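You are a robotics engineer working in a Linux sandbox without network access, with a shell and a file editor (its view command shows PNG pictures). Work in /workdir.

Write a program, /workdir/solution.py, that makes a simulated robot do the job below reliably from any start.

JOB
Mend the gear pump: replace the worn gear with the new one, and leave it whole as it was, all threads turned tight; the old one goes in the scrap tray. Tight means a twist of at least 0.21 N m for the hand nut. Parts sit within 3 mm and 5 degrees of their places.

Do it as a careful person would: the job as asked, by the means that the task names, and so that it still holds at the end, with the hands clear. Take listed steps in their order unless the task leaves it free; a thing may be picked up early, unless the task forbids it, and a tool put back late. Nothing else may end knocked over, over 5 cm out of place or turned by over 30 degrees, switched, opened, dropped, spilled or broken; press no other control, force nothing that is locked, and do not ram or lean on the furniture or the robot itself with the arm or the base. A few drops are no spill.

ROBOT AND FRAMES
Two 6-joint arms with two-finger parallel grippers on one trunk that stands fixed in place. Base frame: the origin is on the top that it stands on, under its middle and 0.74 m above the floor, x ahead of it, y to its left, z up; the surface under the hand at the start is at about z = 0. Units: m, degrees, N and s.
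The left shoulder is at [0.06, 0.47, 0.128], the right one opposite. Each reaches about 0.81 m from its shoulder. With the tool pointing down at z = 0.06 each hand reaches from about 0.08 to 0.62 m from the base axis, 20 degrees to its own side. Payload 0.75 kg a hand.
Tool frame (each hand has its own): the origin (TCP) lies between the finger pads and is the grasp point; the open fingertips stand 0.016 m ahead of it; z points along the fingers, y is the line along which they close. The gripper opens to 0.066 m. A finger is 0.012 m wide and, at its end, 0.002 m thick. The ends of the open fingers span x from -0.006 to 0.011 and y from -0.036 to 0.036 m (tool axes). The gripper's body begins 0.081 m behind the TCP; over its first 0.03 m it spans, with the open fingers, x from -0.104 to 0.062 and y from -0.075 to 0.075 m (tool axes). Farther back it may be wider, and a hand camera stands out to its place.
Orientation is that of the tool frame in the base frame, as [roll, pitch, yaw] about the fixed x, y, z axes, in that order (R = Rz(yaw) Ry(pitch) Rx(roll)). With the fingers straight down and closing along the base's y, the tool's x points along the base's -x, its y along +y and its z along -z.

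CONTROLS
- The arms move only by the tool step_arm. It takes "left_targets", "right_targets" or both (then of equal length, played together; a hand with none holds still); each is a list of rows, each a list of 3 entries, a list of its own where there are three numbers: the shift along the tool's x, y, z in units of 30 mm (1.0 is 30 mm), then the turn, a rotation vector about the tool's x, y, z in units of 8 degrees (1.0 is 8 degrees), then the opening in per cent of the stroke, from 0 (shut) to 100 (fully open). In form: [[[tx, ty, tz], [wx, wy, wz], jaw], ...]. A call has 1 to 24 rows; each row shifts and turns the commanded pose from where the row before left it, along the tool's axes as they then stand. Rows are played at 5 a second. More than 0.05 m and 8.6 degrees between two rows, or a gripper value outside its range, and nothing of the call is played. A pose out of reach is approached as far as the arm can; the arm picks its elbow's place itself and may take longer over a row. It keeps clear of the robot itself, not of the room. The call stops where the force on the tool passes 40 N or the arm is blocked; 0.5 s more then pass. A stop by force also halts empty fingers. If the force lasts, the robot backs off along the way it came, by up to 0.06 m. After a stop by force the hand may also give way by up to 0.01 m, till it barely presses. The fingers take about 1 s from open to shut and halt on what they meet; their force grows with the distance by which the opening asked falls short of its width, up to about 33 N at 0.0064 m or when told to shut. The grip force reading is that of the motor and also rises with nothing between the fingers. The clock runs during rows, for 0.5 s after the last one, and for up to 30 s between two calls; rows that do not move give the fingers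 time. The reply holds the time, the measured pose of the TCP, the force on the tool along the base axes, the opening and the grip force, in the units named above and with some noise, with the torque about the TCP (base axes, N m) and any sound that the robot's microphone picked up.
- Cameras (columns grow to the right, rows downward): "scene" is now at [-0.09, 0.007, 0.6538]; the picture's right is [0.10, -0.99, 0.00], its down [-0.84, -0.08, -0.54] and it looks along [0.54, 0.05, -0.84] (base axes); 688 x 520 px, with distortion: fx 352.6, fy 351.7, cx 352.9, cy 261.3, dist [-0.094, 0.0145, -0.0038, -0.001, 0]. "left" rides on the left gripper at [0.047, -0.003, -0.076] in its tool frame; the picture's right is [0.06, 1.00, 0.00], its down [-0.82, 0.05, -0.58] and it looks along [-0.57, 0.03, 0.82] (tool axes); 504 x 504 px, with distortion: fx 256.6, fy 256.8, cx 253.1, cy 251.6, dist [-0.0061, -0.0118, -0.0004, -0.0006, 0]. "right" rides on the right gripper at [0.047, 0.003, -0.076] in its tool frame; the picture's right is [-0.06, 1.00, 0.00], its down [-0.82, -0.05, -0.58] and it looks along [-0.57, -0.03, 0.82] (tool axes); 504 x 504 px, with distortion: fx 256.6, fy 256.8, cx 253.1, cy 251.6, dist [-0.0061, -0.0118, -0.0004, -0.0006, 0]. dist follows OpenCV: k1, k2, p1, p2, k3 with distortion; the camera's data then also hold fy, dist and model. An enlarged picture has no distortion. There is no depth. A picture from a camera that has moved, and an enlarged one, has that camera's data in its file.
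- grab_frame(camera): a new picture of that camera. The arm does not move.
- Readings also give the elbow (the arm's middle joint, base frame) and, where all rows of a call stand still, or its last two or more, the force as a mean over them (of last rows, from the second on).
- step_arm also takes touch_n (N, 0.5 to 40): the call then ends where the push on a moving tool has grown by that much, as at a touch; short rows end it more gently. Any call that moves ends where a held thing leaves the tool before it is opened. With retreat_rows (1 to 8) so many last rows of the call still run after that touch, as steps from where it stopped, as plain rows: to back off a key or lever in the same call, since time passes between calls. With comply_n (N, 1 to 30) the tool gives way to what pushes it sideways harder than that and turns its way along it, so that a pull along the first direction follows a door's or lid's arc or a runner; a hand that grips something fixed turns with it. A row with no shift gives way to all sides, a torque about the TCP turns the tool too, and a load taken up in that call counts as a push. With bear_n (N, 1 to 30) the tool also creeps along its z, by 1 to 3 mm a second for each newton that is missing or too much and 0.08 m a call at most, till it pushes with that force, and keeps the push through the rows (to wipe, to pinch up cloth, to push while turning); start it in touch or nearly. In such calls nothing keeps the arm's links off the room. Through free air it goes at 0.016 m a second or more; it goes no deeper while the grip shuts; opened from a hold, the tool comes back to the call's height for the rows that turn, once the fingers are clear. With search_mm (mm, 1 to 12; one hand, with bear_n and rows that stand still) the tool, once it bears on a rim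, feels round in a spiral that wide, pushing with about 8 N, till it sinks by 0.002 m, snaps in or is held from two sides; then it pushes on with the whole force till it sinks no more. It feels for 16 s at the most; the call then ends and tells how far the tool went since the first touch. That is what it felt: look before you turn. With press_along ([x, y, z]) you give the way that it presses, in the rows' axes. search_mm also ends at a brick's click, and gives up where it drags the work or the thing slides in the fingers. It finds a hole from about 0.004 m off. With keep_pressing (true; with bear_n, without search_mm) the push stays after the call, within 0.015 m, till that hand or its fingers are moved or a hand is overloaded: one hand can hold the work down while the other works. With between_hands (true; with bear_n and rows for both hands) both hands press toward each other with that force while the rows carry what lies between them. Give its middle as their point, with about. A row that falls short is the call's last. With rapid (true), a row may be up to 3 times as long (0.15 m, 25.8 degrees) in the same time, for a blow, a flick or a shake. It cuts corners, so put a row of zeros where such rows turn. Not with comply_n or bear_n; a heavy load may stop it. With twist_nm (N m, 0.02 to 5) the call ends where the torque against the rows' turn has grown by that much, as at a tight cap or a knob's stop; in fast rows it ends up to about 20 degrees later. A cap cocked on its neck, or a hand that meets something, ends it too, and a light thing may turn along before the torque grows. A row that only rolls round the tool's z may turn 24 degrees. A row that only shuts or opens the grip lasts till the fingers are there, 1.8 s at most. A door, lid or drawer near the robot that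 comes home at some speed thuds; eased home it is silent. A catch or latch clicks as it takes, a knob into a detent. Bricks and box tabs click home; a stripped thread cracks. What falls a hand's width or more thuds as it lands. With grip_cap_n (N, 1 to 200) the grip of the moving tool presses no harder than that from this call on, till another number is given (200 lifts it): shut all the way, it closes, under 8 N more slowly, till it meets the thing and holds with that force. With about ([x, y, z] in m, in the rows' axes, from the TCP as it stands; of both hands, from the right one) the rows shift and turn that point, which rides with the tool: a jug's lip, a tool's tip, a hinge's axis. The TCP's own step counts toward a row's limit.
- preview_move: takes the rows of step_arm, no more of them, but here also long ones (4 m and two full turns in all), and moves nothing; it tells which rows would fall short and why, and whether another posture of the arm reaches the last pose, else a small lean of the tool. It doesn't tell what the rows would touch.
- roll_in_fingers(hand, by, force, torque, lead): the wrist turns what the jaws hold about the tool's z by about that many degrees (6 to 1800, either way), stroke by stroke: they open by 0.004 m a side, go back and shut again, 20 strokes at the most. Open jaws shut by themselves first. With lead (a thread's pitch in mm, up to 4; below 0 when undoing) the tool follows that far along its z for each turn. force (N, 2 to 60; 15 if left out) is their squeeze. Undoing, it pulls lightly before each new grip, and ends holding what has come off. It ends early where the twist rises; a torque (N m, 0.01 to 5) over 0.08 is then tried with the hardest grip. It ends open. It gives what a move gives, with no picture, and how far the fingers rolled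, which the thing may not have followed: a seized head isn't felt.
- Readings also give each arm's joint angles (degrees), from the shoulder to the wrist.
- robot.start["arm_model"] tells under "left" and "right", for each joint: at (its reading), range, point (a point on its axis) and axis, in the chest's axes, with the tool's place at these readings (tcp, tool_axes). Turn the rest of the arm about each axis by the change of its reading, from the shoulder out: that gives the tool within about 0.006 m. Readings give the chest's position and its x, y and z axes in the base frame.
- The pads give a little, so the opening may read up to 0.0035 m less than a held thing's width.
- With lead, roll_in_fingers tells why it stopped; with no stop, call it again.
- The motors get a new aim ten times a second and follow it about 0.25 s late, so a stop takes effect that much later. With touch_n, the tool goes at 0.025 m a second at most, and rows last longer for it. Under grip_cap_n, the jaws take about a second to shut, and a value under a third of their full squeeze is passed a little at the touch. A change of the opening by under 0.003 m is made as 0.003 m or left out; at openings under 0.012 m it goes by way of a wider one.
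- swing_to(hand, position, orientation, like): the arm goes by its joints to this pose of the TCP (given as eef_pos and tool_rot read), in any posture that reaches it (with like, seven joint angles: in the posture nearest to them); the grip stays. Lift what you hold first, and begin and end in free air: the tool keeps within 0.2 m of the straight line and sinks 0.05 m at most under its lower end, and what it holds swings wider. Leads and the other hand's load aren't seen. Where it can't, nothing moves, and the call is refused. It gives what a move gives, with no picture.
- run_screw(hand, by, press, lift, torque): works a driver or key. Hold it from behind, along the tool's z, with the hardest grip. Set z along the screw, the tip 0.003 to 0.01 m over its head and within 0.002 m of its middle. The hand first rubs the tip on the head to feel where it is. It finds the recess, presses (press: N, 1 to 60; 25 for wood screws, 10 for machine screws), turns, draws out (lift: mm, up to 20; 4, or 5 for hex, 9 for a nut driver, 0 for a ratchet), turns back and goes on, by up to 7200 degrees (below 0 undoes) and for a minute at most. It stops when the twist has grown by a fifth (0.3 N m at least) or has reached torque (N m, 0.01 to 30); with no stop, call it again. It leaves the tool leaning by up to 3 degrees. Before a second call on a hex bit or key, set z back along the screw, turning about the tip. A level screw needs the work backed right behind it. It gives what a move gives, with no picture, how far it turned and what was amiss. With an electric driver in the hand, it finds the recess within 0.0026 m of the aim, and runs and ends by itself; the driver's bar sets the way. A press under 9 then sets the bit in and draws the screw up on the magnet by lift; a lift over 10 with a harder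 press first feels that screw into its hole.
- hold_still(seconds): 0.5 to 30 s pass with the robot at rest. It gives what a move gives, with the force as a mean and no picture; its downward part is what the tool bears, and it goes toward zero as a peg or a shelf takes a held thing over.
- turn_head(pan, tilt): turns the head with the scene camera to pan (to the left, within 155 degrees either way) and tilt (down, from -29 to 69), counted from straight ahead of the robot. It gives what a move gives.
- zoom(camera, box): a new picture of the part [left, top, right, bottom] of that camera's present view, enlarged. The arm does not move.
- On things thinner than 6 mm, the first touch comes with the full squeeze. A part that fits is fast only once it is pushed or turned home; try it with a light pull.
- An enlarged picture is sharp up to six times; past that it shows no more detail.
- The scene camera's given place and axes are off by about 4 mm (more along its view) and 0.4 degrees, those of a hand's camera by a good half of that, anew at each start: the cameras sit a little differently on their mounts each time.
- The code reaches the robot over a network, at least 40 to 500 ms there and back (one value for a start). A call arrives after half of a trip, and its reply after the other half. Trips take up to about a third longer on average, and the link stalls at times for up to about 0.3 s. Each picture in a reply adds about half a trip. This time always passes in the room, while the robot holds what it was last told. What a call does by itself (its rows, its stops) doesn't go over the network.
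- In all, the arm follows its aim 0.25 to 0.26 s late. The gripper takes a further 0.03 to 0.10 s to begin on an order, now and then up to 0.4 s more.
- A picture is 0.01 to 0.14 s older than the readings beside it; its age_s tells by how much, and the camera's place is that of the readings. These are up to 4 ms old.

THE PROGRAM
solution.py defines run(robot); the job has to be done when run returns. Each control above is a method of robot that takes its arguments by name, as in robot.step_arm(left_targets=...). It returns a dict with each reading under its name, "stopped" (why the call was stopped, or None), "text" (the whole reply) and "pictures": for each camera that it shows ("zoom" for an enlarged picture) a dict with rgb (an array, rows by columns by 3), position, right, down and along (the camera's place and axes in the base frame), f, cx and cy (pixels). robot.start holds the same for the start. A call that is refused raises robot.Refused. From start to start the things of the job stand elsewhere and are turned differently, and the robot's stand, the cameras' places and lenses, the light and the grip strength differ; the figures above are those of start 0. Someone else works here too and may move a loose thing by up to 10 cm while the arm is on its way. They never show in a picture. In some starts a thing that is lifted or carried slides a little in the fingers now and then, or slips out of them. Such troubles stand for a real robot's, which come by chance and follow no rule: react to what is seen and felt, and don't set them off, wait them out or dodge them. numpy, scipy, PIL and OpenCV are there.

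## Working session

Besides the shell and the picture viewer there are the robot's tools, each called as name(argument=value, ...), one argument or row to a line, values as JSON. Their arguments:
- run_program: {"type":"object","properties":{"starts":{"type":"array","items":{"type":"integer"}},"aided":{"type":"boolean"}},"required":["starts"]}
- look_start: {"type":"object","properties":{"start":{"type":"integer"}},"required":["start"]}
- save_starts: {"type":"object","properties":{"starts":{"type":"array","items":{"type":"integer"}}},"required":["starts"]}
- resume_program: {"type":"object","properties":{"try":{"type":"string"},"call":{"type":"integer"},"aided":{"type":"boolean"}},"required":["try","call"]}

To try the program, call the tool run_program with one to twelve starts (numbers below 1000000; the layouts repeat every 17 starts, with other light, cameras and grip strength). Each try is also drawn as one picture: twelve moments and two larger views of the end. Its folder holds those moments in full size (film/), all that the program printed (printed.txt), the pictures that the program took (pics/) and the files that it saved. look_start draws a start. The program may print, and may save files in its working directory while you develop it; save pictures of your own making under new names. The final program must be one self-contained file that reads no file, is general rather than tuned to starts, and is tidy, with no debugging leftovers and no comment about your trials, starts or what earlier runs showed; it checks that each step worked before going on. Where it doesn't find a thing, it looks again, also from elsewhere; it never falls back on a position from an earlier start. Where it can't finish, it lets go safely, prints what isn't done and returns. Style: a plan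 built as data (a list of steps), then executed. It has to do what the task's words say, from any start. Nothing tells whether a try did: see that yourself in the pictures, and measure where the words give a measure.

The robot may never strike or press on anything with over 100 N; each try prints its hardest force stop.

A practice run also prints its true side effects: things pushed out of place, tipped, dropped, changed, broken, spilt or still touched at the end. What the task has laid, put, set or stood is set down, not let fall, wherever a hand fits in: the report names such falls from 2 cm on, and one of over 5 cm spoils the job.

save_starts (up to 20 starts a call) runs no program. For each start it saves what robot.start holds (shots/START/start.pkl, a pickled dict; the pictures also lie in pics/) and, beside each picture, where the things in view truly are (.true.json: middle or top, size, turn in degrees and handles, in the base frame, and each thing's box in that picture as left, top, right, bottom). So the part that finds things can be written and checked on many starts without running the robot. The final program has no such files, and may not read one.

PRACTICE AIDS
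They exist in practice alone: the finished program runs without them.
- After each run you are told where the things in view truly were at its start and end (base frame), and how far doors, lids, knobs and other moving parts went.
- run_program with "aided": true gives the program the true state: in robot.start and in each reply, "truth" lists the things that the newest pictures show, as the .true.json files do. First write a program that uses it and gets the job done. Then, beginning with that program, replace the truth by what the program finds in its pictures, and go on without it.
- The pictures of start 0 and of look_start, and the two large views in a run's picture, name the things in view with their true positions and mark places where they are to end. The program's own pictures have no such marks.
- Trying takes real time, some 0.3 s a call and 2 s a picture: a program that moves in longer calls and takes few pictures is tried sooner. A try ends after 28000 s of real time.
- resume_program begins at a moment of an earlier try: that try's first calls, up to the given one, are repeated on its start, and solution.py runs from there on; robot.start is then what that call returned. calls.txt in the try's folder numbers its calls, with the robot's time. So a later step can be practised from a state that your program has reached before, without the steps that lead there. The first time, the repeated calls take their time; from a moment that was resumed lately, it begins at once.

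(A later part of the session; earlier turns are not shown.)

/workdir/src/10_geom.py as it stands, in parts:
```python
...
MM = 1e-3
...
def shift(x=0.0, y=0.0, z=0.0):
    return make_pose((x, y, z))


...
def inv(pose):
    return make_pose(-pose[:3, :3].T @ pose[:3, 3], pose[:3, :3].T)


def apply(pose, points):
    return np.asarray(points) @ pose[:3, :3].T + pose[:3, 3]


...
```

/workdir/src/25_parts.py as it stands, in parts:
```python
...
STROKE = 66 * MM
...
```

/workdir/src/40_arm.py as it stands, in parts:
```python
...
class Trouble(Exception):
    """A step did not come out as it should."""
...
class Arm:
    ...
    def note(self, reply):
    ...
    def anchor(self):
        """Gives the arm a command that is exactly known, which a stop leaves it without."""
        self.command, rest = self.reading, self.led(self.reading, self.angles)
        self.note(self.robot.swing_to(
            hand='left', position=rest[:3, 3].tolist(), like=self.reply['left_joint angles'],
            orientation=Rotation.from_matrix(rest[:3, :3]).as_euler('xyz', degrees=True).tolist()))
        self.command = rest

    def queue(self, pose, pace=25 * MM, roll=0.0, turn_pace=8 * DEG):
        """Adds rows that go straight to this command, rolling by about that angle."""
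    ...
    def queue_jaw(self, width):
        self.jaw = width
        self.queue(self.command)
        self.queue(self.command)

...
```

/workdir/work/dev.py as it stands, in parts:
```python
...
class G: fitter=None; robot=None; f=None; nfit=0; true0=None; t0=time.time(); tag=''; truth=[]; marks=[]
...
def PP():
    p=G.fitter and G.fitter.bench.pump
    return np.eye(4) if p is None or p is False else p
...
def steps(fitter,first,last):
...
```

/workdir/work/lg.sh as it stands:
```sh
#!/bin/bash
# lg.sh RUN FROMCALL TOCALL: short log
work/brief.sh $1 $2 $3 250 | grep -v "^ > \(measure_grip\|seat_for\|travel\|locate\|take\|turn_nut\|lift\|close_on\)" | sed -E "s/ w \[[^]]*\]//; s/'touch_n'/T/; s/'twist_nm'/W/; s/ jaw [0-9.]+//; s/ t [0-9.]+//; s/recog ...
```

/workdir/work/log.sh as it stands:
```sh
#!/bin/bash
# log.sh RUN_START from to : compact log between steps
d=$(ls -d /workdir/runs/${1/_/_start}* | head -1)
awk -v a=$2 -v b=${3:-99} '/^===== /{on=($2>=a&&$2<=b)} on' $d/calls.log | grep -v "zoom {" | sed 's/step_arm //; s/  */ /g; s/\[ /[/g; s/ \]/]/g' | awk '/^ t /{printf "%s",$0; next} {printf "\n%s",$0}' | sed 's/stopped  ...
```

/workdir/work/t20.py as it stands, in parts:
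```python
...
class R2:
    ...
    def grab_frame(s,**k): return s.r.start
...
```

run_program(
  starts=[118,111,104,100],
  aided=true,
)

```text
start 118: the program ran to its end; ended at 533 s after 302 calls; force stops 0; side effects: none; picture: runs/043_start118/film.png
truly, at the start (base frame, m): new gear middle [0.113, 0.351, 0.025], turned -113.0 degrees; wear plate middle [0.26, 0.272, 0.052], turned -90.0 degrees; bearing plate middle [0.26, 0.272, 0.061], turned -90.0 degrees; pump cover middle [0.26, 0.272, 0.077], turned -90.0 degrees; hand nut middle [0.26, 0.318, 0.084], turned -90.0 degrees; hand nut middle [0.26, 0.226, 0.084], turned -90.0 degrees; scrap tray top [0.303, 0.109, 0.004], turned 173.0 degrees; stirrer gland middle [0.262, -0.669, 0.077], turned -90.0 degrees; stem thermometer middle [0.2, -0.669, 0.049], turned -90.0 degrees; leaflet middle [0.539, -0.308, 0.133], turned -90.0 degrees; leaflet middle [0.552, 0.323, 0.133], turned -71.0 degrees; scrap tray middle [0.303, 0.109, 0.018], turned 173.0 degrees
truly, at the end (base frame, m): new gear middle [0.113, 0.351, 0.025], turned -113.0 degrees; wear plate middle [0.26, 0.272, 0.052], turned -90.0 degrees; bearing plate middle [0.26, 0.272, 0.061], turned -90.0 degrees; pump cover middle [0.16, 0.14, 0.011], turned -90.0 degrees; hand nut middle [0.25, 0.377, 0.009], turned -153.0 degrees; scrap tray top [0.303, 0.109, 0.004], turned 173.0 degrees; scrap tray middle [0.303, 0.109, 0.018], turned 173.0 degrees; centring ring middle [0.226, -0.052, 0.007], turned -90.0 degrees; centring ring middle [0.298, -0.052, 0.007], turned -90.0 degrees; hose nozzle middle [0.24, -0.122, 0.024], turned -90.0 degrees; centring ring middle [0.37, -0.052, 0.007], turned -90.0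 degrees; vent plug middle [0.315, -0.118, 0.024], turned -90.0 degrees; stirrer gland middle [0.262, -0.669, 0.077], turned -90.0 degrees; stem thermometer middle [0.2, -0.669, 0.049], turned -90.0 degrees; vacuum sensor middle [0.39, -0.122, 0.026], turned -90.0 degrees; leaflet middle [0.539, -0.308, 0.133], turned -90.0 degrees
 overturned? [([139.0, 254.0, 11.0], 90.0, 180)] c130
  turned [([138.0, 260.0, 11.0], -89.0, 0)] c157
 retaken [([146.0, 116.0, 11.0], -60.0, 0)]
 overturned? [([144.0, 123.0, 14.0], 120.0, 170)] c192
  turned [([142.0, 130.0, 11.0], -61.0, 0)] c220
 retaken [([110.0, 264.0, 11.0], -150.0, 0)]
 overturned? [([112.0, 264.0, 11.0], 30.0, 180)] c256
  turned [([121.0, 266.0, 11.0], -150.0, 0)] c283
 retaken [([160.0, 140.0, 11.0], -90.0, 0)]
ckpts 1@12 2@53 3@90 4@114 real 602

start 111: the program ran to its end; ended at 593 s after 295 calls; force stops 0; side effects: none; picture: runs/043_start111/film.png
truly, at the start (base frame, m): new gear middle [0.303, 0.414, 0.025], turned 166.0 degrees; wear plate middle [0.26, 0.272, 0.052], turned -90.0 degrees; bearing plate middle [0.26, 0.272, 0.061], turned -90.0 degrees; pump cover middle [0.26, 0.272, 0.077], turned -90.0 degrees; hand nut middle [0.26, 0.318, 0.084], turned -90.0 degrees; hand nut middle [0.26, 0.226, 0.084], turned -90.0 degrees; scrap tray top [0.214, 0.071, 0.004], turned -124.0 degrees; stirrer gland middle [0.262, -0.669, 0.077], turned -90.0 degrees; stem thermometer middle [0.2, -0.669, 0.049], turned -90.0 degrees; leaflet middle [0.524, 0.283, 0.133], turned -89.0 degrees; leaflet middle [0.539, -0.308, 0.133], turned -90.0 degrees
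truly, at the end (base frame, m): wear plate middle [0.26, 0.272, 0.052], turned -90.0 degrees; bearing plate middle [0.26, 0.272, 0.061], turned -90.0 degrees; pump cover middle [0.143, 0.273, 0.011], turned -90.0 degrees; hand nut middle [0.175, 0.179, 0.009], turned -167.0 degrees; hand nut middle [0.052, 0.274, 0.009], turned -146.0 degrees; worn gear middle [0.26, 0.257, 0.04], turned -72.0 degrees; scrap tray top [0.214, 0.071, 0.004], turned -124.0 degrees; scrap tray middle [0.214, 0.071, 0.018], turned -124.0 degrees; stirrer gland middle [0.262, -0.669, 0.077], turned -90.0 degrees; stem thermometer middle [0.2, -0.669, 0.049], turned -90.0 degrees; centring ring middle [0.226, -0.052, 0.007], turned -90.0 degrees; centring ring middle [0.298, -0.052, 0.007], turned -90.0 degrees; leaflet middle [0.539, -0.308, 0.133], turned -90.0 degrees; leaflet middle [0.524, 0.283, 0.133], turned -89.0 degrees; centring ring middle [0.37, -0.052, 0.007], turned -90.0 degrees; hose nozzle middle [0.24, -0.122, 0.024], turned -90.0 degrees
 overturned? [([142.0, 281.0, 17.0], 90.0, 163)] c126
  turned [([140.0, 280.0, 11.0], -90.0, 0)] c152
 retaken [([91.0, 175.0, 11.0], -60.0, 0)]
 overturned? [([88.0, 175.0, 11.0], 119.0, 180)] c189
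  turned [([84.0, 178.0, 11.0], -60.0, 0)] c216
 retaken [([350.0, 161.0, 11.0], -90.0, 0)]
 overturned? [([351.0, 157.0, 17.0], 90.0, 161)] c252
  turned [([350.0, 168.0, 11.0], -90.0, 0)] c277
 retaken [([143.0, 273.0, 11.0], -90.0, 0)]
ckpts 1@12 2@49 3@86 4@108 real 657

start 104: the program ran to its end; ended at 530 s after 320 calls; force stops 0; side effects: none; picture: runs/043_start104/film.png
truly, at the start (base frame, m): new gear middle [0.375, 0.333, 0.025], turned 86.0 degrees; wear plate middle [0.26, 0.222, 0.052], turned -90.0 degrees; bearing plate middle [0.26, 0.222, 0.061], turned -90.0 degrees; pump cover middle [0.26, 0.222, 0.077], turned -90.0 degrees; hand nut middle [0.26, 0.268, 0.084], turned -90.0 degrees; hand nut middle [0.26, 0.176, 0.084], turned -90.0 degrees; scrap tray top [0.232, 0.017, 0.004], turned -76.0 degrees; leaflet middle [0.539, -0.358, 0.133], turned -90.0 degrees; stirrer gland middle [0.262, -0.719, 0.077], turned -90.0 degrees; stem thermometer middle [0.2, -0.719, 0.049], turned -90.0 degrees; leaflet middle [0.566, 0.221, 0.133], turned -97.0 degrees; vent plug middle [0.315, -0.168, 0.024], turned -90.0 degrees; hose nozzle middle [0.24, -0.172, 0.024], turned -90.0 degrees; vacuum sensor middle [0.39, -0.172, 0.026], turned -90.0 degrees
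truly, at the end (base frame, m): new gear middle [0.375, 0.333, 0.025], turned 86.0 degrees; wear plate middle [0.26, 0.222, 0.052], turned -90.0 degrees; bearing plate middle [0.26, 0.222, 0.061], turned -90.0 degrees; pump cover middle [0.146, 0.249, 0.011], turned -89.0 degrees; hand nut middle [0.212, 0.333, 0.009], turned -152.0 degrees; hand nut middle [0.157, 0.14, 0.009], turned -127.0 degrees; scrap tray top [0.232, 0.017, 0.004], turned -76.0 degrees; scrap tray middle [0.232, 0.017, 0.018], turned -76.0 degrees; stirrer gland middle [0.262, -0.719, 0.077], turned -90.0 degrees; leaflet middle [0.539, -0.358, 0.133], turned -90.0 degrees; centring ring middle [0.226, -0.102, 0.007], turned -90.0 degrees; stem thermometer middle [0.2, -0.719, 0.049], turned -90.0 degrees; centring ring middle [0.298, -0.102, 0.007], turned -90.0 degrees; leaflet middle [0.566, 0.221, 0.133], turned -97.0 degrees; centring ring middle [0.37, -0.102, 0.007], turned -90.0 degrees; vent plug middle [0.315, -0.168, 0.024], turned -90.0 degrees
 overturned? [([145.0, 238.0, 11.0], 91.0, 180)] c129
  turned [([144.0, 241.0, 11.0], -89.0, 0)] c155
 retaken [([363.0, 130.0, 11.0], -120.0, 0)]
 overturned? [([365.0, 136.0, 11.0], 60.0, 180)] c189
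  turned [([364.0, 138.0, 11.0], -120.0, 0)] c215
retake: stopped in row 17 (left hand): the held thing left the tool; the commanded pose is now the measured one
 retaken [([364.0, 130.0, 11.0], -120.0, 0)]
 overturned? [([367.0, 127.0, 11.0], 60.0, 180)] c276
  turned [([369.0, 122.0, 11.0], -119.0, 0)] c303
 retaken [([146.0, 249.0, 11.0], -89.0, 0)]
ckpts 1@12 2@51 3@90 4@111 real 628

start 100: the program ran to its end; ended at 532 s after 303 calls; force stops 0; side effects: none; picture: runs/043_start100/film.png
truly, at the start (base frame, m): new gear middle [0.221, 0.405, 0.025], turned 63.0 degrees; wear plate middle [0.26, 0.272, 0.052], turned -90.0 degrees; bearing plate middle [0.26, 0.272, 0.061], turned -90.0 degrees; pump cover middle [0.26, 0.272, 0.077], turned -90.0 degrees; hand nut middle [0.26, 0.318, 0.084], turned -90.0 degrees; hand nut middle [0.26, 0.226, 0.084], turned -90.0 degrees; scrap tray top [0.329, 0.097, 0.004], turned -96.0 degrees; stirrer gland middle [0.262, -0.669, 0.077], turned -90.0 degrees; stem thermometer middle [0.2, -0.669, 0.049], turned -90.0 degrees; leaflet middle [0.539, -0.308, 0.133], turned -90.0 degrees; leaflet middle [0.519, 0.186, 0.133], turned -87.0 degrees
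truly, at the end (base frame, m): new gear middle [0.221, 0.405, 0.025], turned 63.0 degrees; wear plate middle [0.26, 0.272, 0.052], turned -90.0 degrees; bearing plate middle [0.26, 0.272, 0.061], turned -90.0 degrees; pump cover middle [0.18, 0.143, 0.011], turned -60.0 degrees; hand nut middle [0.354, 0.206, 0.009], turned -168.0 degrees; hand nut middle [0.216, 0.057, 0.009], turned -150.0 degrees; scrap tray middle [0.329, 0.097, 0.018], turned -96.0 degrees; centring ring middle [0.226, -0.052, 0.007], turned -90.0 degrees; centring ring middle [0.298, -0.052, 0.007], turned -90.0 degrees; hose nozzle middle [0.24, -0.122, 0.024], turned -90.0 degrees; centring ring middle [0.37, -0.052, 0.007], turned -90.0 degrees; vent plug middle [0.315, -0.118, 0.024], turned -90.0 degrees; stirrer gland middle [0.262, -0.669, 0.077], turned -90.0 degrees; stem thermometer middle [0.2, -0.669, 0.049], turned -90.0 degrees; leaflet middle [0.519, 0.186, 0.133], turned -87.0 degrees; vacuum sensor middle [0.39, -0.122, 0.026], turned -90.0 degrees
 overturned? [([143.0, 264.0, 11.0], 90.0, 180)] c131
  turned [([145.0, 263.0, 11.0], -90.0, 0)] c159
 retaken [([132.0, 143.0, 11.0], -30.0, 0)]
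 overturned? [([130.0, 144.0, 11.0], 150.0, 180)] c194
  turned [([128.0, 145.0, 11.0], -30.0, 0)] c223
 retaken [([111.0, 273.0, 11.0], -120.0, 0)]
 overturned? [([118.0, 281.0, 17.0], 60.0, 162)] c258
  turned [([122.0, 282.0, 11.0], -119.0, 0)] c286
 retaken [([180.0, 143.0, 11.0], -60.0, 0)]
ckpts 1@12 2@50 3@94 4@115 real 629
```

```bash
cd /workdir && cp -r src work/src_043 && cat work/j7.py; cat work/j11.py; cat work/brief.sh
```

```text
ATTEMPTS=6
DONE=set(); STEP=[0]
_lift=Fitter.lift
def lift(self):
    """fault injection: the first lift of each step ends with the part let fall"""
    a=self.arm; b=self.bench; z0=a.pose[2,3]; _lift(self)
    if STEP[0] in DONE or STEP[0] not in WHICH: return
    DONE.add(STEP[0]); rng=np.random.default_rng(G.start*100+STEP[0]); name=next(k for k,v in b.things.items() if v is b.held)
    dz=max(z0+rng.uniform(28,42)*MM-a.pose[2,3],0)
    a.push(shift(*rng.normal(0,1.5*MM,2),dz)@a.pose,7*MM)
    a.queue_jaw(min(a.opening+6*MM,STROKE)); a.play(); a.queue(shift(z=12*MM)@a.command); a.queue_jaw(0); a.play(); G.robot.grab_frame(camera='left')
    c=min([t for t in G.truth if name.split()[-1] in t['name'] and (name in t['name'] or 'nut' in name or 'cover' in name)] or [None],key=lambda t:t and norm(np.array(t['centre'])-a.pose[:3,3]))
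    print('  drop',name,'c%d'%G.robot.n,c and (np.round(apply(inv(PP()),c['centre'])/MM),c.get('tilt')))
Fitter.lift=lift
WHICH=range(1,14)
_print=print
def print(*a):
    (log if 'fingers hold nothing' in str(a[0]) else _print)(*a)
def job(fitter,first):
    for n in range(first,len(PLAN)):
        STEP[0]=n
        if not steps(fitter,n,n+1): break
def hem(fitter,name,side,gap,along,yaw):
    """fault injection: leaves a plate beside the pump"""
    a=fitter.arm; b=fitter.bench; p=b.things[name]
    fitter.take(p,lambda t:False); f=lambda g:b.pump@level((along*MM,side*(45*MM+g*MM+p.width/2),0),yaw*DEG)
    fitter.lay_down(p.facing(f(32),yaw_of(p.pose))); b.locate(p)
    fitter.reach_round(p,lambda t:[t.grasp(t.pose,np.pi/2)@shift(-42*MM*np.sign(along or 1)*-1,0)]); g=fitter.close_on(p)
    goal=p.facing(f(gap),yaw_of(p.pose)); a.push(goal@inv(g),4*MM,touch_n=25); p.pose=a.pose@g
    a.queue_rest(); a.queue_jaw(p.width+4*MM); a.play(); a.push(shift(z=70*MM)@a.pose,10*MM); a.queue_jaw(STROKE); a.play(); b.eye.look()
    print(' hemmed',name,'call',G.robot.n,[(np.round(apply(inv(b.pump),t['centre'])/MM),t['yaw']) for t in G.truth if name.split()[0] in t['name']])
_slide=Fitter.slide_clear
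def slide(self,p):
    p0=p.pose; _slide(self,p); print('  slid',np.round((inv(self.bench.pump)@p.pose-inv(self.bench.pump)@p0)[:3,3]/MM),'call',G.robot.n)
Fitter.slide_clear=slide
def job(fitter,first):
    b=fitter.bench
    if not hasattr(b,'ever_bare'): b.ever_bare=b.bare.copy()
    fitter.arm.anchor()
    for n,spec in [(9,('wear plate',-1,12,5,0)),(10,('bearing plate',-1,8,-20,0)),(11,('cover',1,10,10,0))]:
        try: hem(fitter,*spec)
        except Trouble as e: print(' injection trouble',e); fitter.recover()
        if not steps(fitter,n,n+1): break
#!/bin/bash
# brief.sh RUN FROMCALL TOCALL [width]: the log without the fits, by call numbers
work/log.sh $1 0 99 | awk -v a=$2 -v b=$3 '/^[0-9]+ /{c=$1} c>=a&&c<=b' | grep -v '^ fit' | sed -E 's/ M \[[^]]*\]//; s/ \([0-9]+\)//; s/swing_to \{.*\} /swing /; s/ grip [-0-9.]+//' | cut -c1-${4:-200}
```

```bash
cd /workdir && cat > work/j14.py <<'EOF'
DONE=set(); STEP=[0]; CHANCE=dict(plate=1.0,other=0.0); SEED=0
def true_of(name):
    key=name.split()[-1] if 'nut' in name or 'cover' in name else name
    G.robot.grab_frame(camera='scene'); L=[t for t in G.truth if key in t['name']]
    return [(np.round(apply(inv(PP()),t['centre'])/MM).astype(int).tolist(),int(t['yaw']-90),t.get('tilt')) for t in L]
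_play=Arm.play
def play(self,**o):
    """fault injection: the first long carry of each step loses the part on the way"""
    b=G.fitter and G.fitter.bench
    if not (b and b.held and len(self.rows)>9 and not o and STEP[0] not in DONE and self.holding and TRAVEL[0]): return _play(self,**o)
    DONE.add(STEP[0]); rng=np.random.default_rng(G.start*100+STEP[0]+SEED*10**6)
    if rng.random()>CHANCE['plate' if b.held.is_plate else 'other']: return _play(self,**o)
    name=next(k for k,v in b.things.items() if v is b.held)
    n=int(len(self.rows)*rng.uniform(.25,.85)); rows=self.rows[:n][:21]; self.rows=[]
    jaw=min(100,100*(self.opening+8*MM)/STROKE); z=[[0,0,0],[0,0,0]]
    self.note(self.robot.step_arm(left_targets=rows+[z+[jaw]]*3)); self.anchor()
    self.queue(shift(z=10*MM)@self.command); self.queue_jaw(0); _play(self)
    if self.holding: print('  drop failed',name)
    print('  drop',name,'c%d'%G.robot.n,true_of(name))
    raise Trouble('the fingers hold nothing')
Arm.play=play
TRAVEL=[0]; _travel=Arm.travel
def travel(self,*a):
    TRAVEL[0]=1
    try: return _travel(self,*a)
    finally: TRAVEL[0]=0
Arm.travel=travel
_print=print
def print(*a):
    (log if 'fingers hold nothing' in str(a[0]) else _print)(*a)
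def job(fitter,first):
    for n in range(first,12):
        STEP[0]=n
        if not steps(fitter,n,n+1): break
EOF
./mk j14
```

```text
2129 solution.py
```

run_program(
  starts=[108,109,110,112,113,114,115,118],
  aided=true,
)

```text
start 108: the program ran to its end; ended at 1280 s after 345 calls; force stops 0; side effects: none; picture: runs/044_start108/film.png
truly, at the start (base frame, m): new gear middle [0.346, 0.195, 0.025], turned -98.0 degrees; wear plate middle [0.26, 0.272, 0.052], turned -90.0 degrees; bearing plate middle [0.26, 0.272, 0.061], turned -90.0 degrees; pump cover middle [0.26, 0.272, 0.077], turned -90.0 degrees; hand nut middle [0.26, 0.318, 0.084], turned -90.0 degrees; hand nut middle [0.26, 0.226, 0.084], turned -90.0 degrees; scrap tray top [0.217, 0.099, 0.004], turned -107.0 degrees; stirrer gland middle [0.262, -0.669, 0.077], turned -90.0 degrees; stem thermometer middle [0.2, -0.669, 0.049], turned -90.0 degrees; leaflet middle [0.496, 0.29, 0.133], turned -91.0 degrees; leaflet middle [0.539, -0.308, 0.133], turned -90.0 degrees; scrap tray middle [0.217, 0.099, 0.018], turned -107.0 degrees
truly, at the end (base frame, m): drive gear middle [0.26, 0.287, 0.04], turned -90.0 degrees; new gear middle [0.346, 0.195, 0.025], turned -98.0 degrees; wear plate middle [0.26, 0.272, 0.052], turned -90.0 degrees; bearing plate middle [0.119, 0.174, 0.026], turned -40.0 degrees; pump cover middle [0.14, 0.267, 0.011], turned -89.0 degrees; hand nut middle [0.245, 0.379, 0.009], turned -165.0 degrees; hand nut middle [0.337, 0.401, 0.009], turned -141.0 degrees; worn gear middle [0.26, 0.256, 0.04], turned -72.0 degrees; scrap tray top [0.223, 0.095, 0.004], turned -109.0 degrees; stirrer gland middle [0.262, -0.669,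 0.077], turned -90.0 degrees; stem thermometer middle [0.2, -0.669, 0.049], turned -90.0 degrees; scrap tray middle [0.223, 0.095, 0.018], turned -109.0 degrees; thermometer pocket middle [0.138, -0.669, 0.05], turned -90.0 degrees; leaflet middle [0.539, -0.308, 0.133], turned -90.0 degrees; leaflet middle [0.496, 0.29, 0.133], turned -91.0 degrees; paddle stirrer middle [0.475, -0.765, 0.09], turned -90.0 degrees
  drop cover c108 [([-11, 123, 11], -179, 0)]
  drop bearing plate c128 [([-104, 144, 26], -130, 90)]
lift off the bearing plate: a part is nowhere to be seen
lift off the bearing plate: a part is nowhere to be seen
lift off the bearing plate: a part is nowhere to be seen
lift off the bearing plate: a part is nowhere to be seen
lift off the bearing plate: a part is nowhere to be seen
lift off the bearing plate: a part is nowhere to be seen
lift off the bearing plate: a part is nowhere to be seen
step 4 lift off the bearing plate FAILED call 345 t 1279.6 real 1885
ckpts 1@12 2@50 3@92 4@114 real 1885

start 109: the program ran to its end; ended at 361 s after 191 calls; force stops 6, the hardest at 56 N; side effects: none; picture: runs/044_start109/film.png
truly, at the start (base frame, m): new gear middle [0.187, 0.378, 0.025], turned -165.0 degrees; wear plate middle [0.26, 0.272, 0.052], turned -90.0 degrees; bearing plate middle [0.26, 0.272, 0.061], turned -90.0 degrees; pump cover middle [0.26, 0.272, 0.077], turned -90.0 degrees; hand nut middle [0.26, 0.318, 0.084], turned -90.0 degrees; hand nut middle [0.26, 0.226, 0.084], turned -90.0 degrees; scrap tray top [0.155, 0.102, 0.004], turned -121.0 degrees; stirrer gland middle [0.262, -0.669, 0.077], turned -90.0 degrees; stem thermometer middle [0.2, -0.669, 0.049], turned -90.0 degrees; leaflet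 middle [0.539, -0.308, 0.133], turned -90.0 degrees; paddle stirrer middle [0.475, -0.765, 0.09], turned -90.0 degrees; leaflet middle [0.578, 0.197, 0.133], turned -78.0 degrees; scrap tray middle [0.155, 0.102, 0.018], turned -121.0 degrees
truly, at the end (base frame, m): drive gear middle [0.26, 0.288, 0.04], turned -90.0 degrees; new gear middle [0.187, 0.378, 0.025], turned -165.0 degrees; wear plate middle [0.261, 0.272, 0.052], turned -90.0 degrees; bearing plate middle [0.191, 0.259, 0.018], turned -90.0 degrees; pump cover middle [0.166, 0.27, 0.011], turned -91.0 degrees; hand nut middle [0.275, 0.163, 0.009], turned -168.0 degrees; hand nut middle [0.285, 0.092, 0.009], turned -149.0 degrees; worn gear middle [0.26, 0.257, 0.04], turned -72.0 degrees; scrap tray top [0.155, 0.102, 0.004], turned -121.0 degrees; scrap tray middle [0.155, 0.102, 0.018], turned -121.0 degrees; centring ring middle [0.226, -0.052, 0.007], turned -90.0 degrees; centring ring middle [0.298, -0.052, 0.007], turned -90.0 degrees; stirrer gland middle [0.262, -0.669, 0.077], turned -90.0 degrees; centring ring middle [0.37, -0.052, 0.007], turned -90.0 degrees; stem thermometer middle [0.2, -0.669, 0.049], turned -90.0 degrees; hose nozzle middle [0.24, -0.122, 0.024], turned -90.0 degrees
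  drop cover c107 [([-1, 100, 11], -180, 0)]
  drop bearing plate c128 [([-12, 77, 18], -180, 33)]
lift off the bearing plate: the hand met something
lift off the bearing plate: stopped in row 13 (left hand): the force on the tool passed its limit at 40 N (the readings are from after the stop); the commanded pose is now the measured one
lift off the bearing plate: stopped in row 2 (left hand): the force on the tool passed its limit at 56 N (the readings are from after the stop); the commanded pose is now the measured one
lift off the bearing plate: stopped in row 2 (left hand): the force on the tool passed its limit at 50 N (the readings are from after the stop); the commanded pose is now the measured one
lift off the bearing plate: stopped in row 2 (left hand): the force on the tool passed its limit at 51 N (the readings are from after the stop); the commanded pose is now the measured one
lift off the bearing plate: stopped in row 2 (left hand): the force on the tool passed its limit at 42 N (the readings are from after the stop); the commanded pose is now the measured one
lift off the bearing plate: stopped in row 12 (left hand): the force on the tool passed its limit at 52 N (the readings are from after the stop); the commanded pose is now the measured one
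step 4 lift off the bearing plate FAILED call 191 t 361.2 real 461
ckpts 1@12 2@51 3@92 4@113 real 461

start 110: the program ran to its end; ended at 715 s after 431 calls; force stops 0; side effects: none; picture: runs/044_start110/film.png
truly, at the start (base frame, m): new gear middle [0.369, 0.367, 0.025], turned -126.0 degrees; wear plate middle [0.26, 0.272, 0.052], turned -90.0 degrees; bearing plate middle [0.26, 0.272, 0.061], turned -90.0 degrees; pump cover middle [0.26, 0.272, 0.077], turned -90.0 degrees; hand nut middle [0.26, 0.318, 0.084], turned -90.0 degrees; hand nut middle [0.26, 0.226, 0.084], turned -90.0 degrees; scrap tray top [0.174, 0.094, 0.004], turned -63.0 degrees; stirrer gland middle [0.262, -0.669, 0.077], turned -90.0 degrees; stem thermometer middle [0.2, -0.669, 0.049], turned -90.0 degrees; leaflet middle [0.539, -0.308, 0.133], turned -90.0 degrees; leaflet middle [0.574, 0.209, 0.133], turned -99.0 degrees; paddle stirrer middle [0.475, -0.765, 0.09], turned -90.0 degrees
truly, at the end (base frame, m): drive gear middle [0.26, 0.287, 0.04], turned -90.0 degrees; wear plate middle [0.261, 0.271, 0.052], turned -90.0 degrees; bearing plate middle [0.261, 0.271, 0.061], turned -90.0 degrees; pump cover middle [0.261, 0.272, 0.077], turned 90.0 degrees; hand nut middle [0.072, 0.18, 0.009], turned -168.0 degrees; hand nut middle [0.27, 0.158, 0.009], turned -161.0 degrees; worn gear middle [0.173, 0.093, 0.029], turned -86.0 degrees; scrap tray top [0.174, 0.094, 0.004], turned -63.0 degrees; scrap tray middle [0.174, 0.094, 0.018], turned -63.0 degrees; leaflet middle [0.575, 0.209, 0.133], turned -99.0 degrees; stirrer gland middle [0.262, -0.669, 0.077], turned -90.0 degrees; stem thermometer middle [0.2, -0.669, 0.049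], turned -90.0 degrees; centring ring middle [0.226, -0.052, 0.007], turned -90.0 degrees; centring ring middle [0.298, -0.052, 0.007], turned -90.0 degrees; centring ring middle [0.37, -0.052, 0.007], turned -90.0 degrees; thermometer pocket middle [0.138, -0.669, 0.05], turned -90.0 degrees
  drop cover c106 [([8, 152, 11], -201, 180)]
  drop bearing plate c131 [([-3, 4, 111], -180, 0)]
  drop wear plate c155 [([-115, -111, 13], -212, 9)]
  drop wear plate c269 [([-5, 259, 4], -180, 0)]
put back the bearing plate: stopped in row 1 (left hand): the held thing left the tool; the commanded pose is now the measured one
  drop bearing plate c332 [([-67, -125, 21], -235, 179)]
  drop cover c390 [([8, 152, 11], -201, 180)]
ckpts 1@12 2@52 3@91 4@116 5@141 6@195 7@202 8@226 9@256 10@298 11@362 12@431 real 1012

start 112: the program ran to its end; ended at 543 s after 363 calls; force stops 0; side effects: none; picture: runs/044_start112/film.png
truly, at the start (base frame, m): new gear middle [0.207, 0.463, 0.025], turned 67.0 degrees; wear plate middle [0.26, 0.272, 0.052], turned -90.0 degrees; bearing plate middle [0.26, 0.272, 0.061], turned -90.0 degrees; pump cover middle [0.26, 0.272, 0.077], turned -90.0 degrees; hand nut middle [0.26, 0.318, 0.084], turned -90.0 degrees; hand nut middle [0.26, 0.226, 0.084], turned -90.0 degrees; scrap tray top [0.178, 0.065, 0.004], turned -76.0 degrees; stirrer gland middle [0.262, -0.669, 0.077], turned -90.0 degrees; stem thermometer middle [0.2, -0.669, 0.049], turned -90.0 degrees; leaflet middle [0.539, -0.308, 0.133], turned -90.0 degrees; leaflet middle [0.561, 0.157, 0.133], turned -108.0 degrees; scrap tray middle [0.178, 0.065, 0.018], turned -76.0 degrees
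truly, at the end (base frame, m): new gear middle [0.26, 0.257, 0.04], turned 0.0 degrees; wear plate middle [0.26, 0.272, 0.052], turned -90.0 degrees; bearing plate middle [0.26, 0.272, 0.061], turned -90.0 degrees; pump cover middle [0.26, 0.271, 0.077], turned -90.0 degrees; hand nut middle [0.284, 0.12, 0.009], turned -166.0 degrees; hand nut middle [0.17, 0.176, 0.009], turned -149.0 degrees; worn gear middle [0.177, 0.068, 0.029], turned -87.0 degrees; scrap tray top [0.178, 0.065, 0.004], turned -76.0 degrees; scrap tray middle [0.178, 0.065, 0.018], turned -76.0 degrees; leaflet middle [0.561, 0.157, 0.133], turned -108.0 degrees; stirrer gland middle [0.262, -0.669, 0.077], turned -90.0 degrees; stem thermometer middle [0.2, -0.669, 0.049], turned -90.0 degrees; centring ring middle [0.226, -0.052, 0.007], turned -90.0 degrees; centring ring middle [0.298, -0.052, 0.007], turned -90.0 degrees; centring ring middle [0.37, -0.052, 0.007], turned -90.0 degrees; leaflet middle [0.539, -0.308, 0.133], turned -90.0 degrees
  drop cover c108 [([-9, 116, 11], -186, 0)]
  drop bearing plate c128 [([-87, -64, 5], -183, 0)]
  drop wear plate c150 [([-60, 183, 4], -184, 0)]
  drop wear plate c229 [([-53, 169, 9], -193, 10)]
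  drop bearing plate c285 [([-105, -78, 23], -182, 0)]
  drop cover c331 [([-10, 122, 11], -185, 0)]
ckpts 1@12 2@52 3@92 4@114 5@134 6@156 7@163 8@188 9@215 10@259 11@318 12@363 real 704

start 113: the program ran to its end; ended at 640 s after 362 calls; force stops 0; side effects: none; picture: runs/044_start113/film.png
truly, at the start (base frame, m): new gear middle [0.352, 0.363, 0.025], turned -134.0 degrees; wear plate middle [0.26, 0.272, 0.052], turned -90.0 degrees; bearing plate middle [0.26, 0.272, 0.061], turned -90.0 degrees; pump cover middle [0.26, 0.272, 0.077], turned -90.0 degrees; hand nut middle [0.26, 0.318, 0.084], turned -90.0 degrees; hand nut middle [0.26, 0.226, 0.084], turned -90.0 degrees; scrap tray top [0.235, 0.084, 0.004], turned -59.0 degrees; stirrer gland middle [0.262, -0.669, 0.077], turned -90.0 degrees; stem thermometer middle [0.2, -0.669, 0.049], turned -90.0 degrees; leaflet middle [0.529, 0.142, 0.133], turned -86.0 degrees; scrap tray middle [0.235, 0.084, 0.018], turned -59.0 degrees; leaflet middle [0.539, -0.308, 0.133], turned -90.0 degrees; paddle stirrer middle [0.475, -0.765, 0.09], turned -90.0 degrees
truly, at the end (base frame, m): new gear middle [0.26, 0.257, 0.04], turned -107.0 degrees; wear plate middle [0.261, 0.273, 0.052], turned -90.0 degrees; bearing plate middle [0.26, 0.272, 0.061], turned -89.0 degrees; pump cover middle [0.26, 0.272, 0.077], turned -90.0 degrees; hand nut middle [0.175, 0.172, 0.009], turned -167.0 degrees; hand nut middle [0.238, 0.379, 0.009], turned -149.0 degrees; worn gear middle [0.236, 0.083, 0.029], turned -87.0 degrees; scrap tray top [0.235, 0.084, 0.004], turned -59.0 degrees; scrap tray middle [0.235, 0.084, 0.018], turned -59.0 degrees; leaflet middle [0.529,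 0.142, 0.133], turned -86.0 degrees; stirrer gland middle [0.262, -0.669, 0.077], turned -90.0 degrees; stem thermometer middle [0.2, -0.669, 0.049], turned -90.0 degrees; centring ring middle [0.226, -0.052, 0.007], turned -90.0 degrees; centring ring middle [0.298, -0.052, 0.007], turned -90.0 degrees; centring ring middle [0.37, -0.052, 0.007], turned -90.0 degrees; leaflet middle [0.539, -0.308, 0.133], turned -90.0 degrees
  drop cover c101 [([-1, 114, 11], -157, 0)]
  drop bearing plate c125 [([-6, 59, 42], -126, 30)]
  drop wear plate c168 [([-107, -90, 4], -175, 0)]
  drop wear plate c244 [([-60, -79, 8], -160, 6)]
  drop bearing plate c284 [([-49, 99, 24], -203, 5)]
  drop cover c328 [([3, 109, 11], -127, 0)]
ckpts 1@12 2@50 3@87 4@111 5@153 6@175 7@182 8@206 9@231 10@273 11@315 12@362 real 799

start 114: the program ran to its end; ended at 359 s after 175 calls; force stops 1, the hardest at 43 N; side effects: pump idler on the floor; picture: runs/044_start114/film.png
truly, at the start (base frame, m): new gear middle [0.122, 0.2, 0.025], turned -38.0 degrees; wear plate middle [0.21, 0.222, 0.052], turned -90.0 degrees; bearing plate middle [0.21, 0.222, 0.061], turned -90.0 degrees; pump cover middle [0.21, 0.222, 0.077], turned -90.0 degrees; hand nut middle [0.21, 0.268, 0.084], turned -90.0 degrees; hand nut middle [0.21, 0.176, 0.084], turned -90.0 degrees; scrap tray top [0.202, 0.021, 0.004], turned -104.0 degrees; leaflet middle [0.489, -0.358, 0.133], turned -90.0 degrees; stirrer gland middle [0.212, -0.719, 0.077], turned -90.0 degrees; leaflet middle [0.511, 0.115, 0.133], turned -76.0 degrees; vacuum sensor middle [0.34, -0.172, 0.026], turned -90.0 degrees; vent plug middle [0.265, -0.168, 0.024], turned -90.0 degrees; hose nozzle middle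 [0.19, -0.172, 0.024], turned -90.0 degrees; paddle stirrer middle [0.425, -0.815, 0.09], turned -90.0 degrees
truly, at the end (base frame, m): drive gear middle [0.21, 0.237, 0.04], turned -90.0 degrees; new gear middle [-0.099, -0.043, -0.722], turned 9.0 degrees; wear plate middle [0.211, 0.222, 0.052], turned -90.0 degrees; bearing plate middle [0.211, 0.222, 0.061], turned -90.0 degrees; pump cover middle [0.14, 0.222, 0.027], turned -87.0 degrees; hand nut middle [0.235, 0.111, 0.009], turned -144.0 degrees; hand nut middle [0.275, 0.346, 0.009], turned -137.0 degrees; scrap tray top [0.202, 0.021, 0.004], turned -104.0 degrees; scrap tray middle [0.202, 0.021, 0.018], turned -104.0 degrees; leaflet middle [0.489, -0.358, 0.133], turned -90.0 degrees; stirrer gland middle [0.212, -0.719, 0.077], turned -90.0 degrees; centring ring middle [0.176, -0.102, 0.007], turned -90.0 degrees; centring ring middle [0.248, -0.102, 0.007], turned -90.0 degrees; leaflet middle [0.511, 0.115, 0.133], turned -76.0 degrees; centring ring middle [0.32, -0.102, 0.007], turned -90.0 degrees; vacuum sensor middle [0.34, -0.172, 0.026], turned -90.0 degrees
  drop cover c101 [([-1, 73, 27], -177, 48)]
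lift off the cover: the hand met something
lift off the cover: the hand met something
lift off the cover: the hand met something
lift off the cover: the hand met something
lift off the cover: stopped in row 1 (left hand): the force on the tool passed its limit at 43 N (the readings are from after the stop); the commanded pose is now the measured one
lift off the cover: the hand met something
lift off the cover: the arm could not follow
step 3 lift off the cover FAILED call 175 t 359.4 real 418
ckpts 1@12 2@49 3@87 real 419

start 115: the program ran to its end; ended at 757 s after 417 calls; force stops 0; side effects: none; picture: runs/044_start115/film.png
truly, at the start (base frame, m): new gear middle [0.095, 0.33, 0.025], turned -78.0 degrees; wear plate middle [0.21, 0.222, 0.052], turned -90.0 degrees; bearing plate middle [0.21, 0.222, 0.061], turned -90.0 degrees; pump cover middle [0.21, 0.222, 0.077], turned -90.0 degrees; hand nut middle [0.21, 0.268, 0.084], turned -90.0 degrees; hand nut middle [0.21, 0.176, 0.084], turned -90.0 degrees; scrap tray top [0.154, 0.021, 0.004], turned -78.0 degrees; leaflet middle [0.489, -0.358, 0.133], turned -90.0 degrees; stirrer gland middle [0.212, -0.719, 0.077], turned -90.0 degrees; leaflet middle [0.506, 0.113, 0.133], turned -101.0 degrees; vacuum sensor middle [0.34, -0.172, 0.026], turned -90.0 degrees; vent plug middle [0.265, -0.168, 0.024], turned -90.0 degrees; hose nozzle middle [0.19, -0.172, 0.024], turned -90.0 degrees
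truly, at the end (base frame, m): wear plate middle [0.21, 0.222, 0.052], turned -90.0 degrees; bearing plate middle [0.211, 0.222, 0.061], turned -90.0 degrees; pump cover middle [0.21, 0.221, 0.077], turned -90.0 degrees; hand nut middle [0.102, 0.284, 0.012], turned -115.0 degrees; hand nut middle [0.268, 0.344, 0.009], turned -138.0 degrees; worn gear middle [0.155, 0.021, 0.029], turned -87.0 degrees; scrap tray top [0.154, 0.021, 0.004], turned -78.0 degrees; scrap tray middle [0.154, 0.021, 0.018], turned -78.0 degrees; leaflet middle [0.506, 0.113, 0.133], turned -101.0 degrees; leaflet middle [0.489, -0.358, 0.133], turned -90.0 degrees; centring ring middle [0.176, -0.102, 0.007], turned -90.0 degrees; centring ring middle [0.248, -0.102, 0.007], turned -90.0 degrees; centring ring middle [0.32, -0.102, 0.007], turned -90.0 degrees; stirrer gland middle [0.212, -0.719, 0.077], turned -90.0 degrees; vent plug middle [0.265, -0.168, 0.024], turned -90.0 degrees; hose nozzle middle [0.19, -0.172, 0.024], turned -90.0 degrees
  drop cover c111 [([-6, 0, 77], -128, 0)]
  drop bearing plate c164 [([-149, -82, 5], -180, 0)]
  drop wear plate c186 [([26, 127, 11], -135, 7)]
  drop wear plate c290 [([39, 206, 4], -222, 0)]
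  drop bearing plate c335 [([-102, -130, 5], -203, 0)]
  drop cover c386 [([-53, 112, 11], -180, 0)]
ckpts 1@12 2@52 3@95 4@147 5@170 6@211 7@218 8@244 9@276 10@319 11@372 12@417 real 989

start 118: the program ran to its end; ended at 673 s after 381 calls; force stops 0; side effects: none; picture: runs/044_start118/film.png
truly, at the start (base frame, m): new gear middle [0.113, 0.351, 0.025], turned -113.0 degrees; wear plate middle [0.26, 0.272, 0.052], turned -90.0 degrees; bearing plate middle [0.26, 0.272, 0.061], turned -90.0 degrees; pump cover middle [0.26, 0.272, 0.077], turned -90.0 degrees; hand nut middle [0.26, 0.318, 0.084], turned -90.0 degrees; hand nut middle [0.26, 0.226, 0.084], turned -90.0 degrees; scrap tray top [0.303, 0.109, 0.004], turned 173.0 degrees; stirrer gland middle [0.262, -0.669, 0.077], turned -90.0 degrees; stem thermometer middle [0.2, -0.669, 0.049], turned -90.0 degrees; leaflet middle [0.539, -0.308, 0.133], turned -90.0 degrees; leaflet middle [0.552, 0.323, 0.133], turned -71.0 degrees; scrap tray middle [0.303, 0.109, 0.018], turned 173.0 degrees
truly, at the end (base frame, m): wear plate middle [0.26, 0.273, 0.052], turned 90.0 degrees; bearing plate middle [0.261, 0.272, 0.061], turned -90.0 degrees; pump cover middle [0.26, 0.271, 0.077], turned -90.0 degrees; hand nut middle [0.359, 0.206, 0.009], turned -167.0 degrees; hand nut middle [0.25, 0.377, 0.009], turned -158.0 degrees; worn gear middle [0.303, 0.114, 0.029], turned -87.0 degrees; scrap tray top [0.303, 0.109, 0.004], turned 173.0 degrees; scrap tray middle [0.303, 0.109, 0.018], turned 173.0 degrees; leaflet middle [0.552, 0.323, 0.133], turned -71.0 degrees; stirrer gland middle [0.262, -0.669, 0.077], turned -90.0 degrees; stem thermometer middle [0.2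, -0.669, 0.049], turned -90.0 degrees; centring ring middle [0.226, -0.052, 0.007], turned -90.0 degrees; centring ring middle [0.298, -0.052, 0.007], turned -90.0 degrees; centring ring middle [0.37, -0.052, 0.007], turned -90.0 degrees; leaflet middle [0.539, -0.308, 0.133], turned -90.0 degrees; vent plug middle [0.315, -0.118, 0.024], turned -90.0 degrees
  drop cover c109 [([-33, 120, 11], -183, 0)]
  drop bearing plate c129 [([-141, 82, 5], -209, 0)]
  drop wear plate c151 [([-93, 126, 13], -266, 1)]
  drop wear plate c250 [([-95, 185, 4], -180, 0)]
  drop bearing plate c289 [([-146, 76, 5], -209, 0)]
  drop cover c336 [([-21, 79, 11], -168, 0)]
ckpts 1@12 2@55 3@93 4@115 5@135 6@162 7@169 8@199 9@228 10@278 11@323 12@381 real 873
```

```bash
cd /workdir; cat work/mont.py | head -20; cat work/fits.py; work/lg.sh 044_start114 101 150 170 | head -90
```

```text
import cv2, numpy as np
def mont(ims, path, cols=4, labels=None, size=None, rgb=True):
    out=[]
    for i,im in enumerate(ims):
        im=np.ascontiguousarray(im[...,::-1] if rgb else im)
        if size: im=cv2.resize(im,size,interpolation=cv2.INTER_AREA if size[0]<im.shape[1] else cv2.INTER_CUBIC)
        if labels is not None: cv2.putText(im,str(labels[i]),(5,im.shape[0]-8),0,0.55,(0,255,255),1,cv2.LINE_AA)
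        out.append(im)
    while len(out)%cols: out.append(np.zeros_like(out[0]))
    cv2.imwrite(path,np.vstack([np.hstack(out[i:i+cols]) for i in range(0,len(out),cols)]))
# fits.py run cols size n n n ...   (run may be given anew as an argument containing '_')
import sys,cv2,glob,numpy as np
sys.path.insert(0,'/workdir/work')
a=sys.argv[1:]; cols=int(a[0]); size=int(a[1]); ims=[]
for x in a[2:]:
    if '_' in x: run=glob.glob('/workdir/runs/'+x.replace('_','_start'))[0]; continue
    lo,_,hi=x.partition('-')
    for n in range(int(lo),int(hi or lo)+1):
        im=cv2.imread(f'{run}/fit_{n:04d}.jpg')
        if im is not None: ims.append(cv2.resize(im,(size,size),interpolation=cv2.INTER_AREA))
while len(ims)%cols: ims.append(np.zeros_like(ims[0]))
cv2.imwrite('/workdir/work/a.png',np.vstack([np.hstack(ims[i:i+cols]) for i in range(0,len(ims),cols)]))ls: cannot access '/workdir/runs/044_startstart114*': No such file or directory
awk: fatal: cannot open file `/calls.log' for reading: No such file or directory
```

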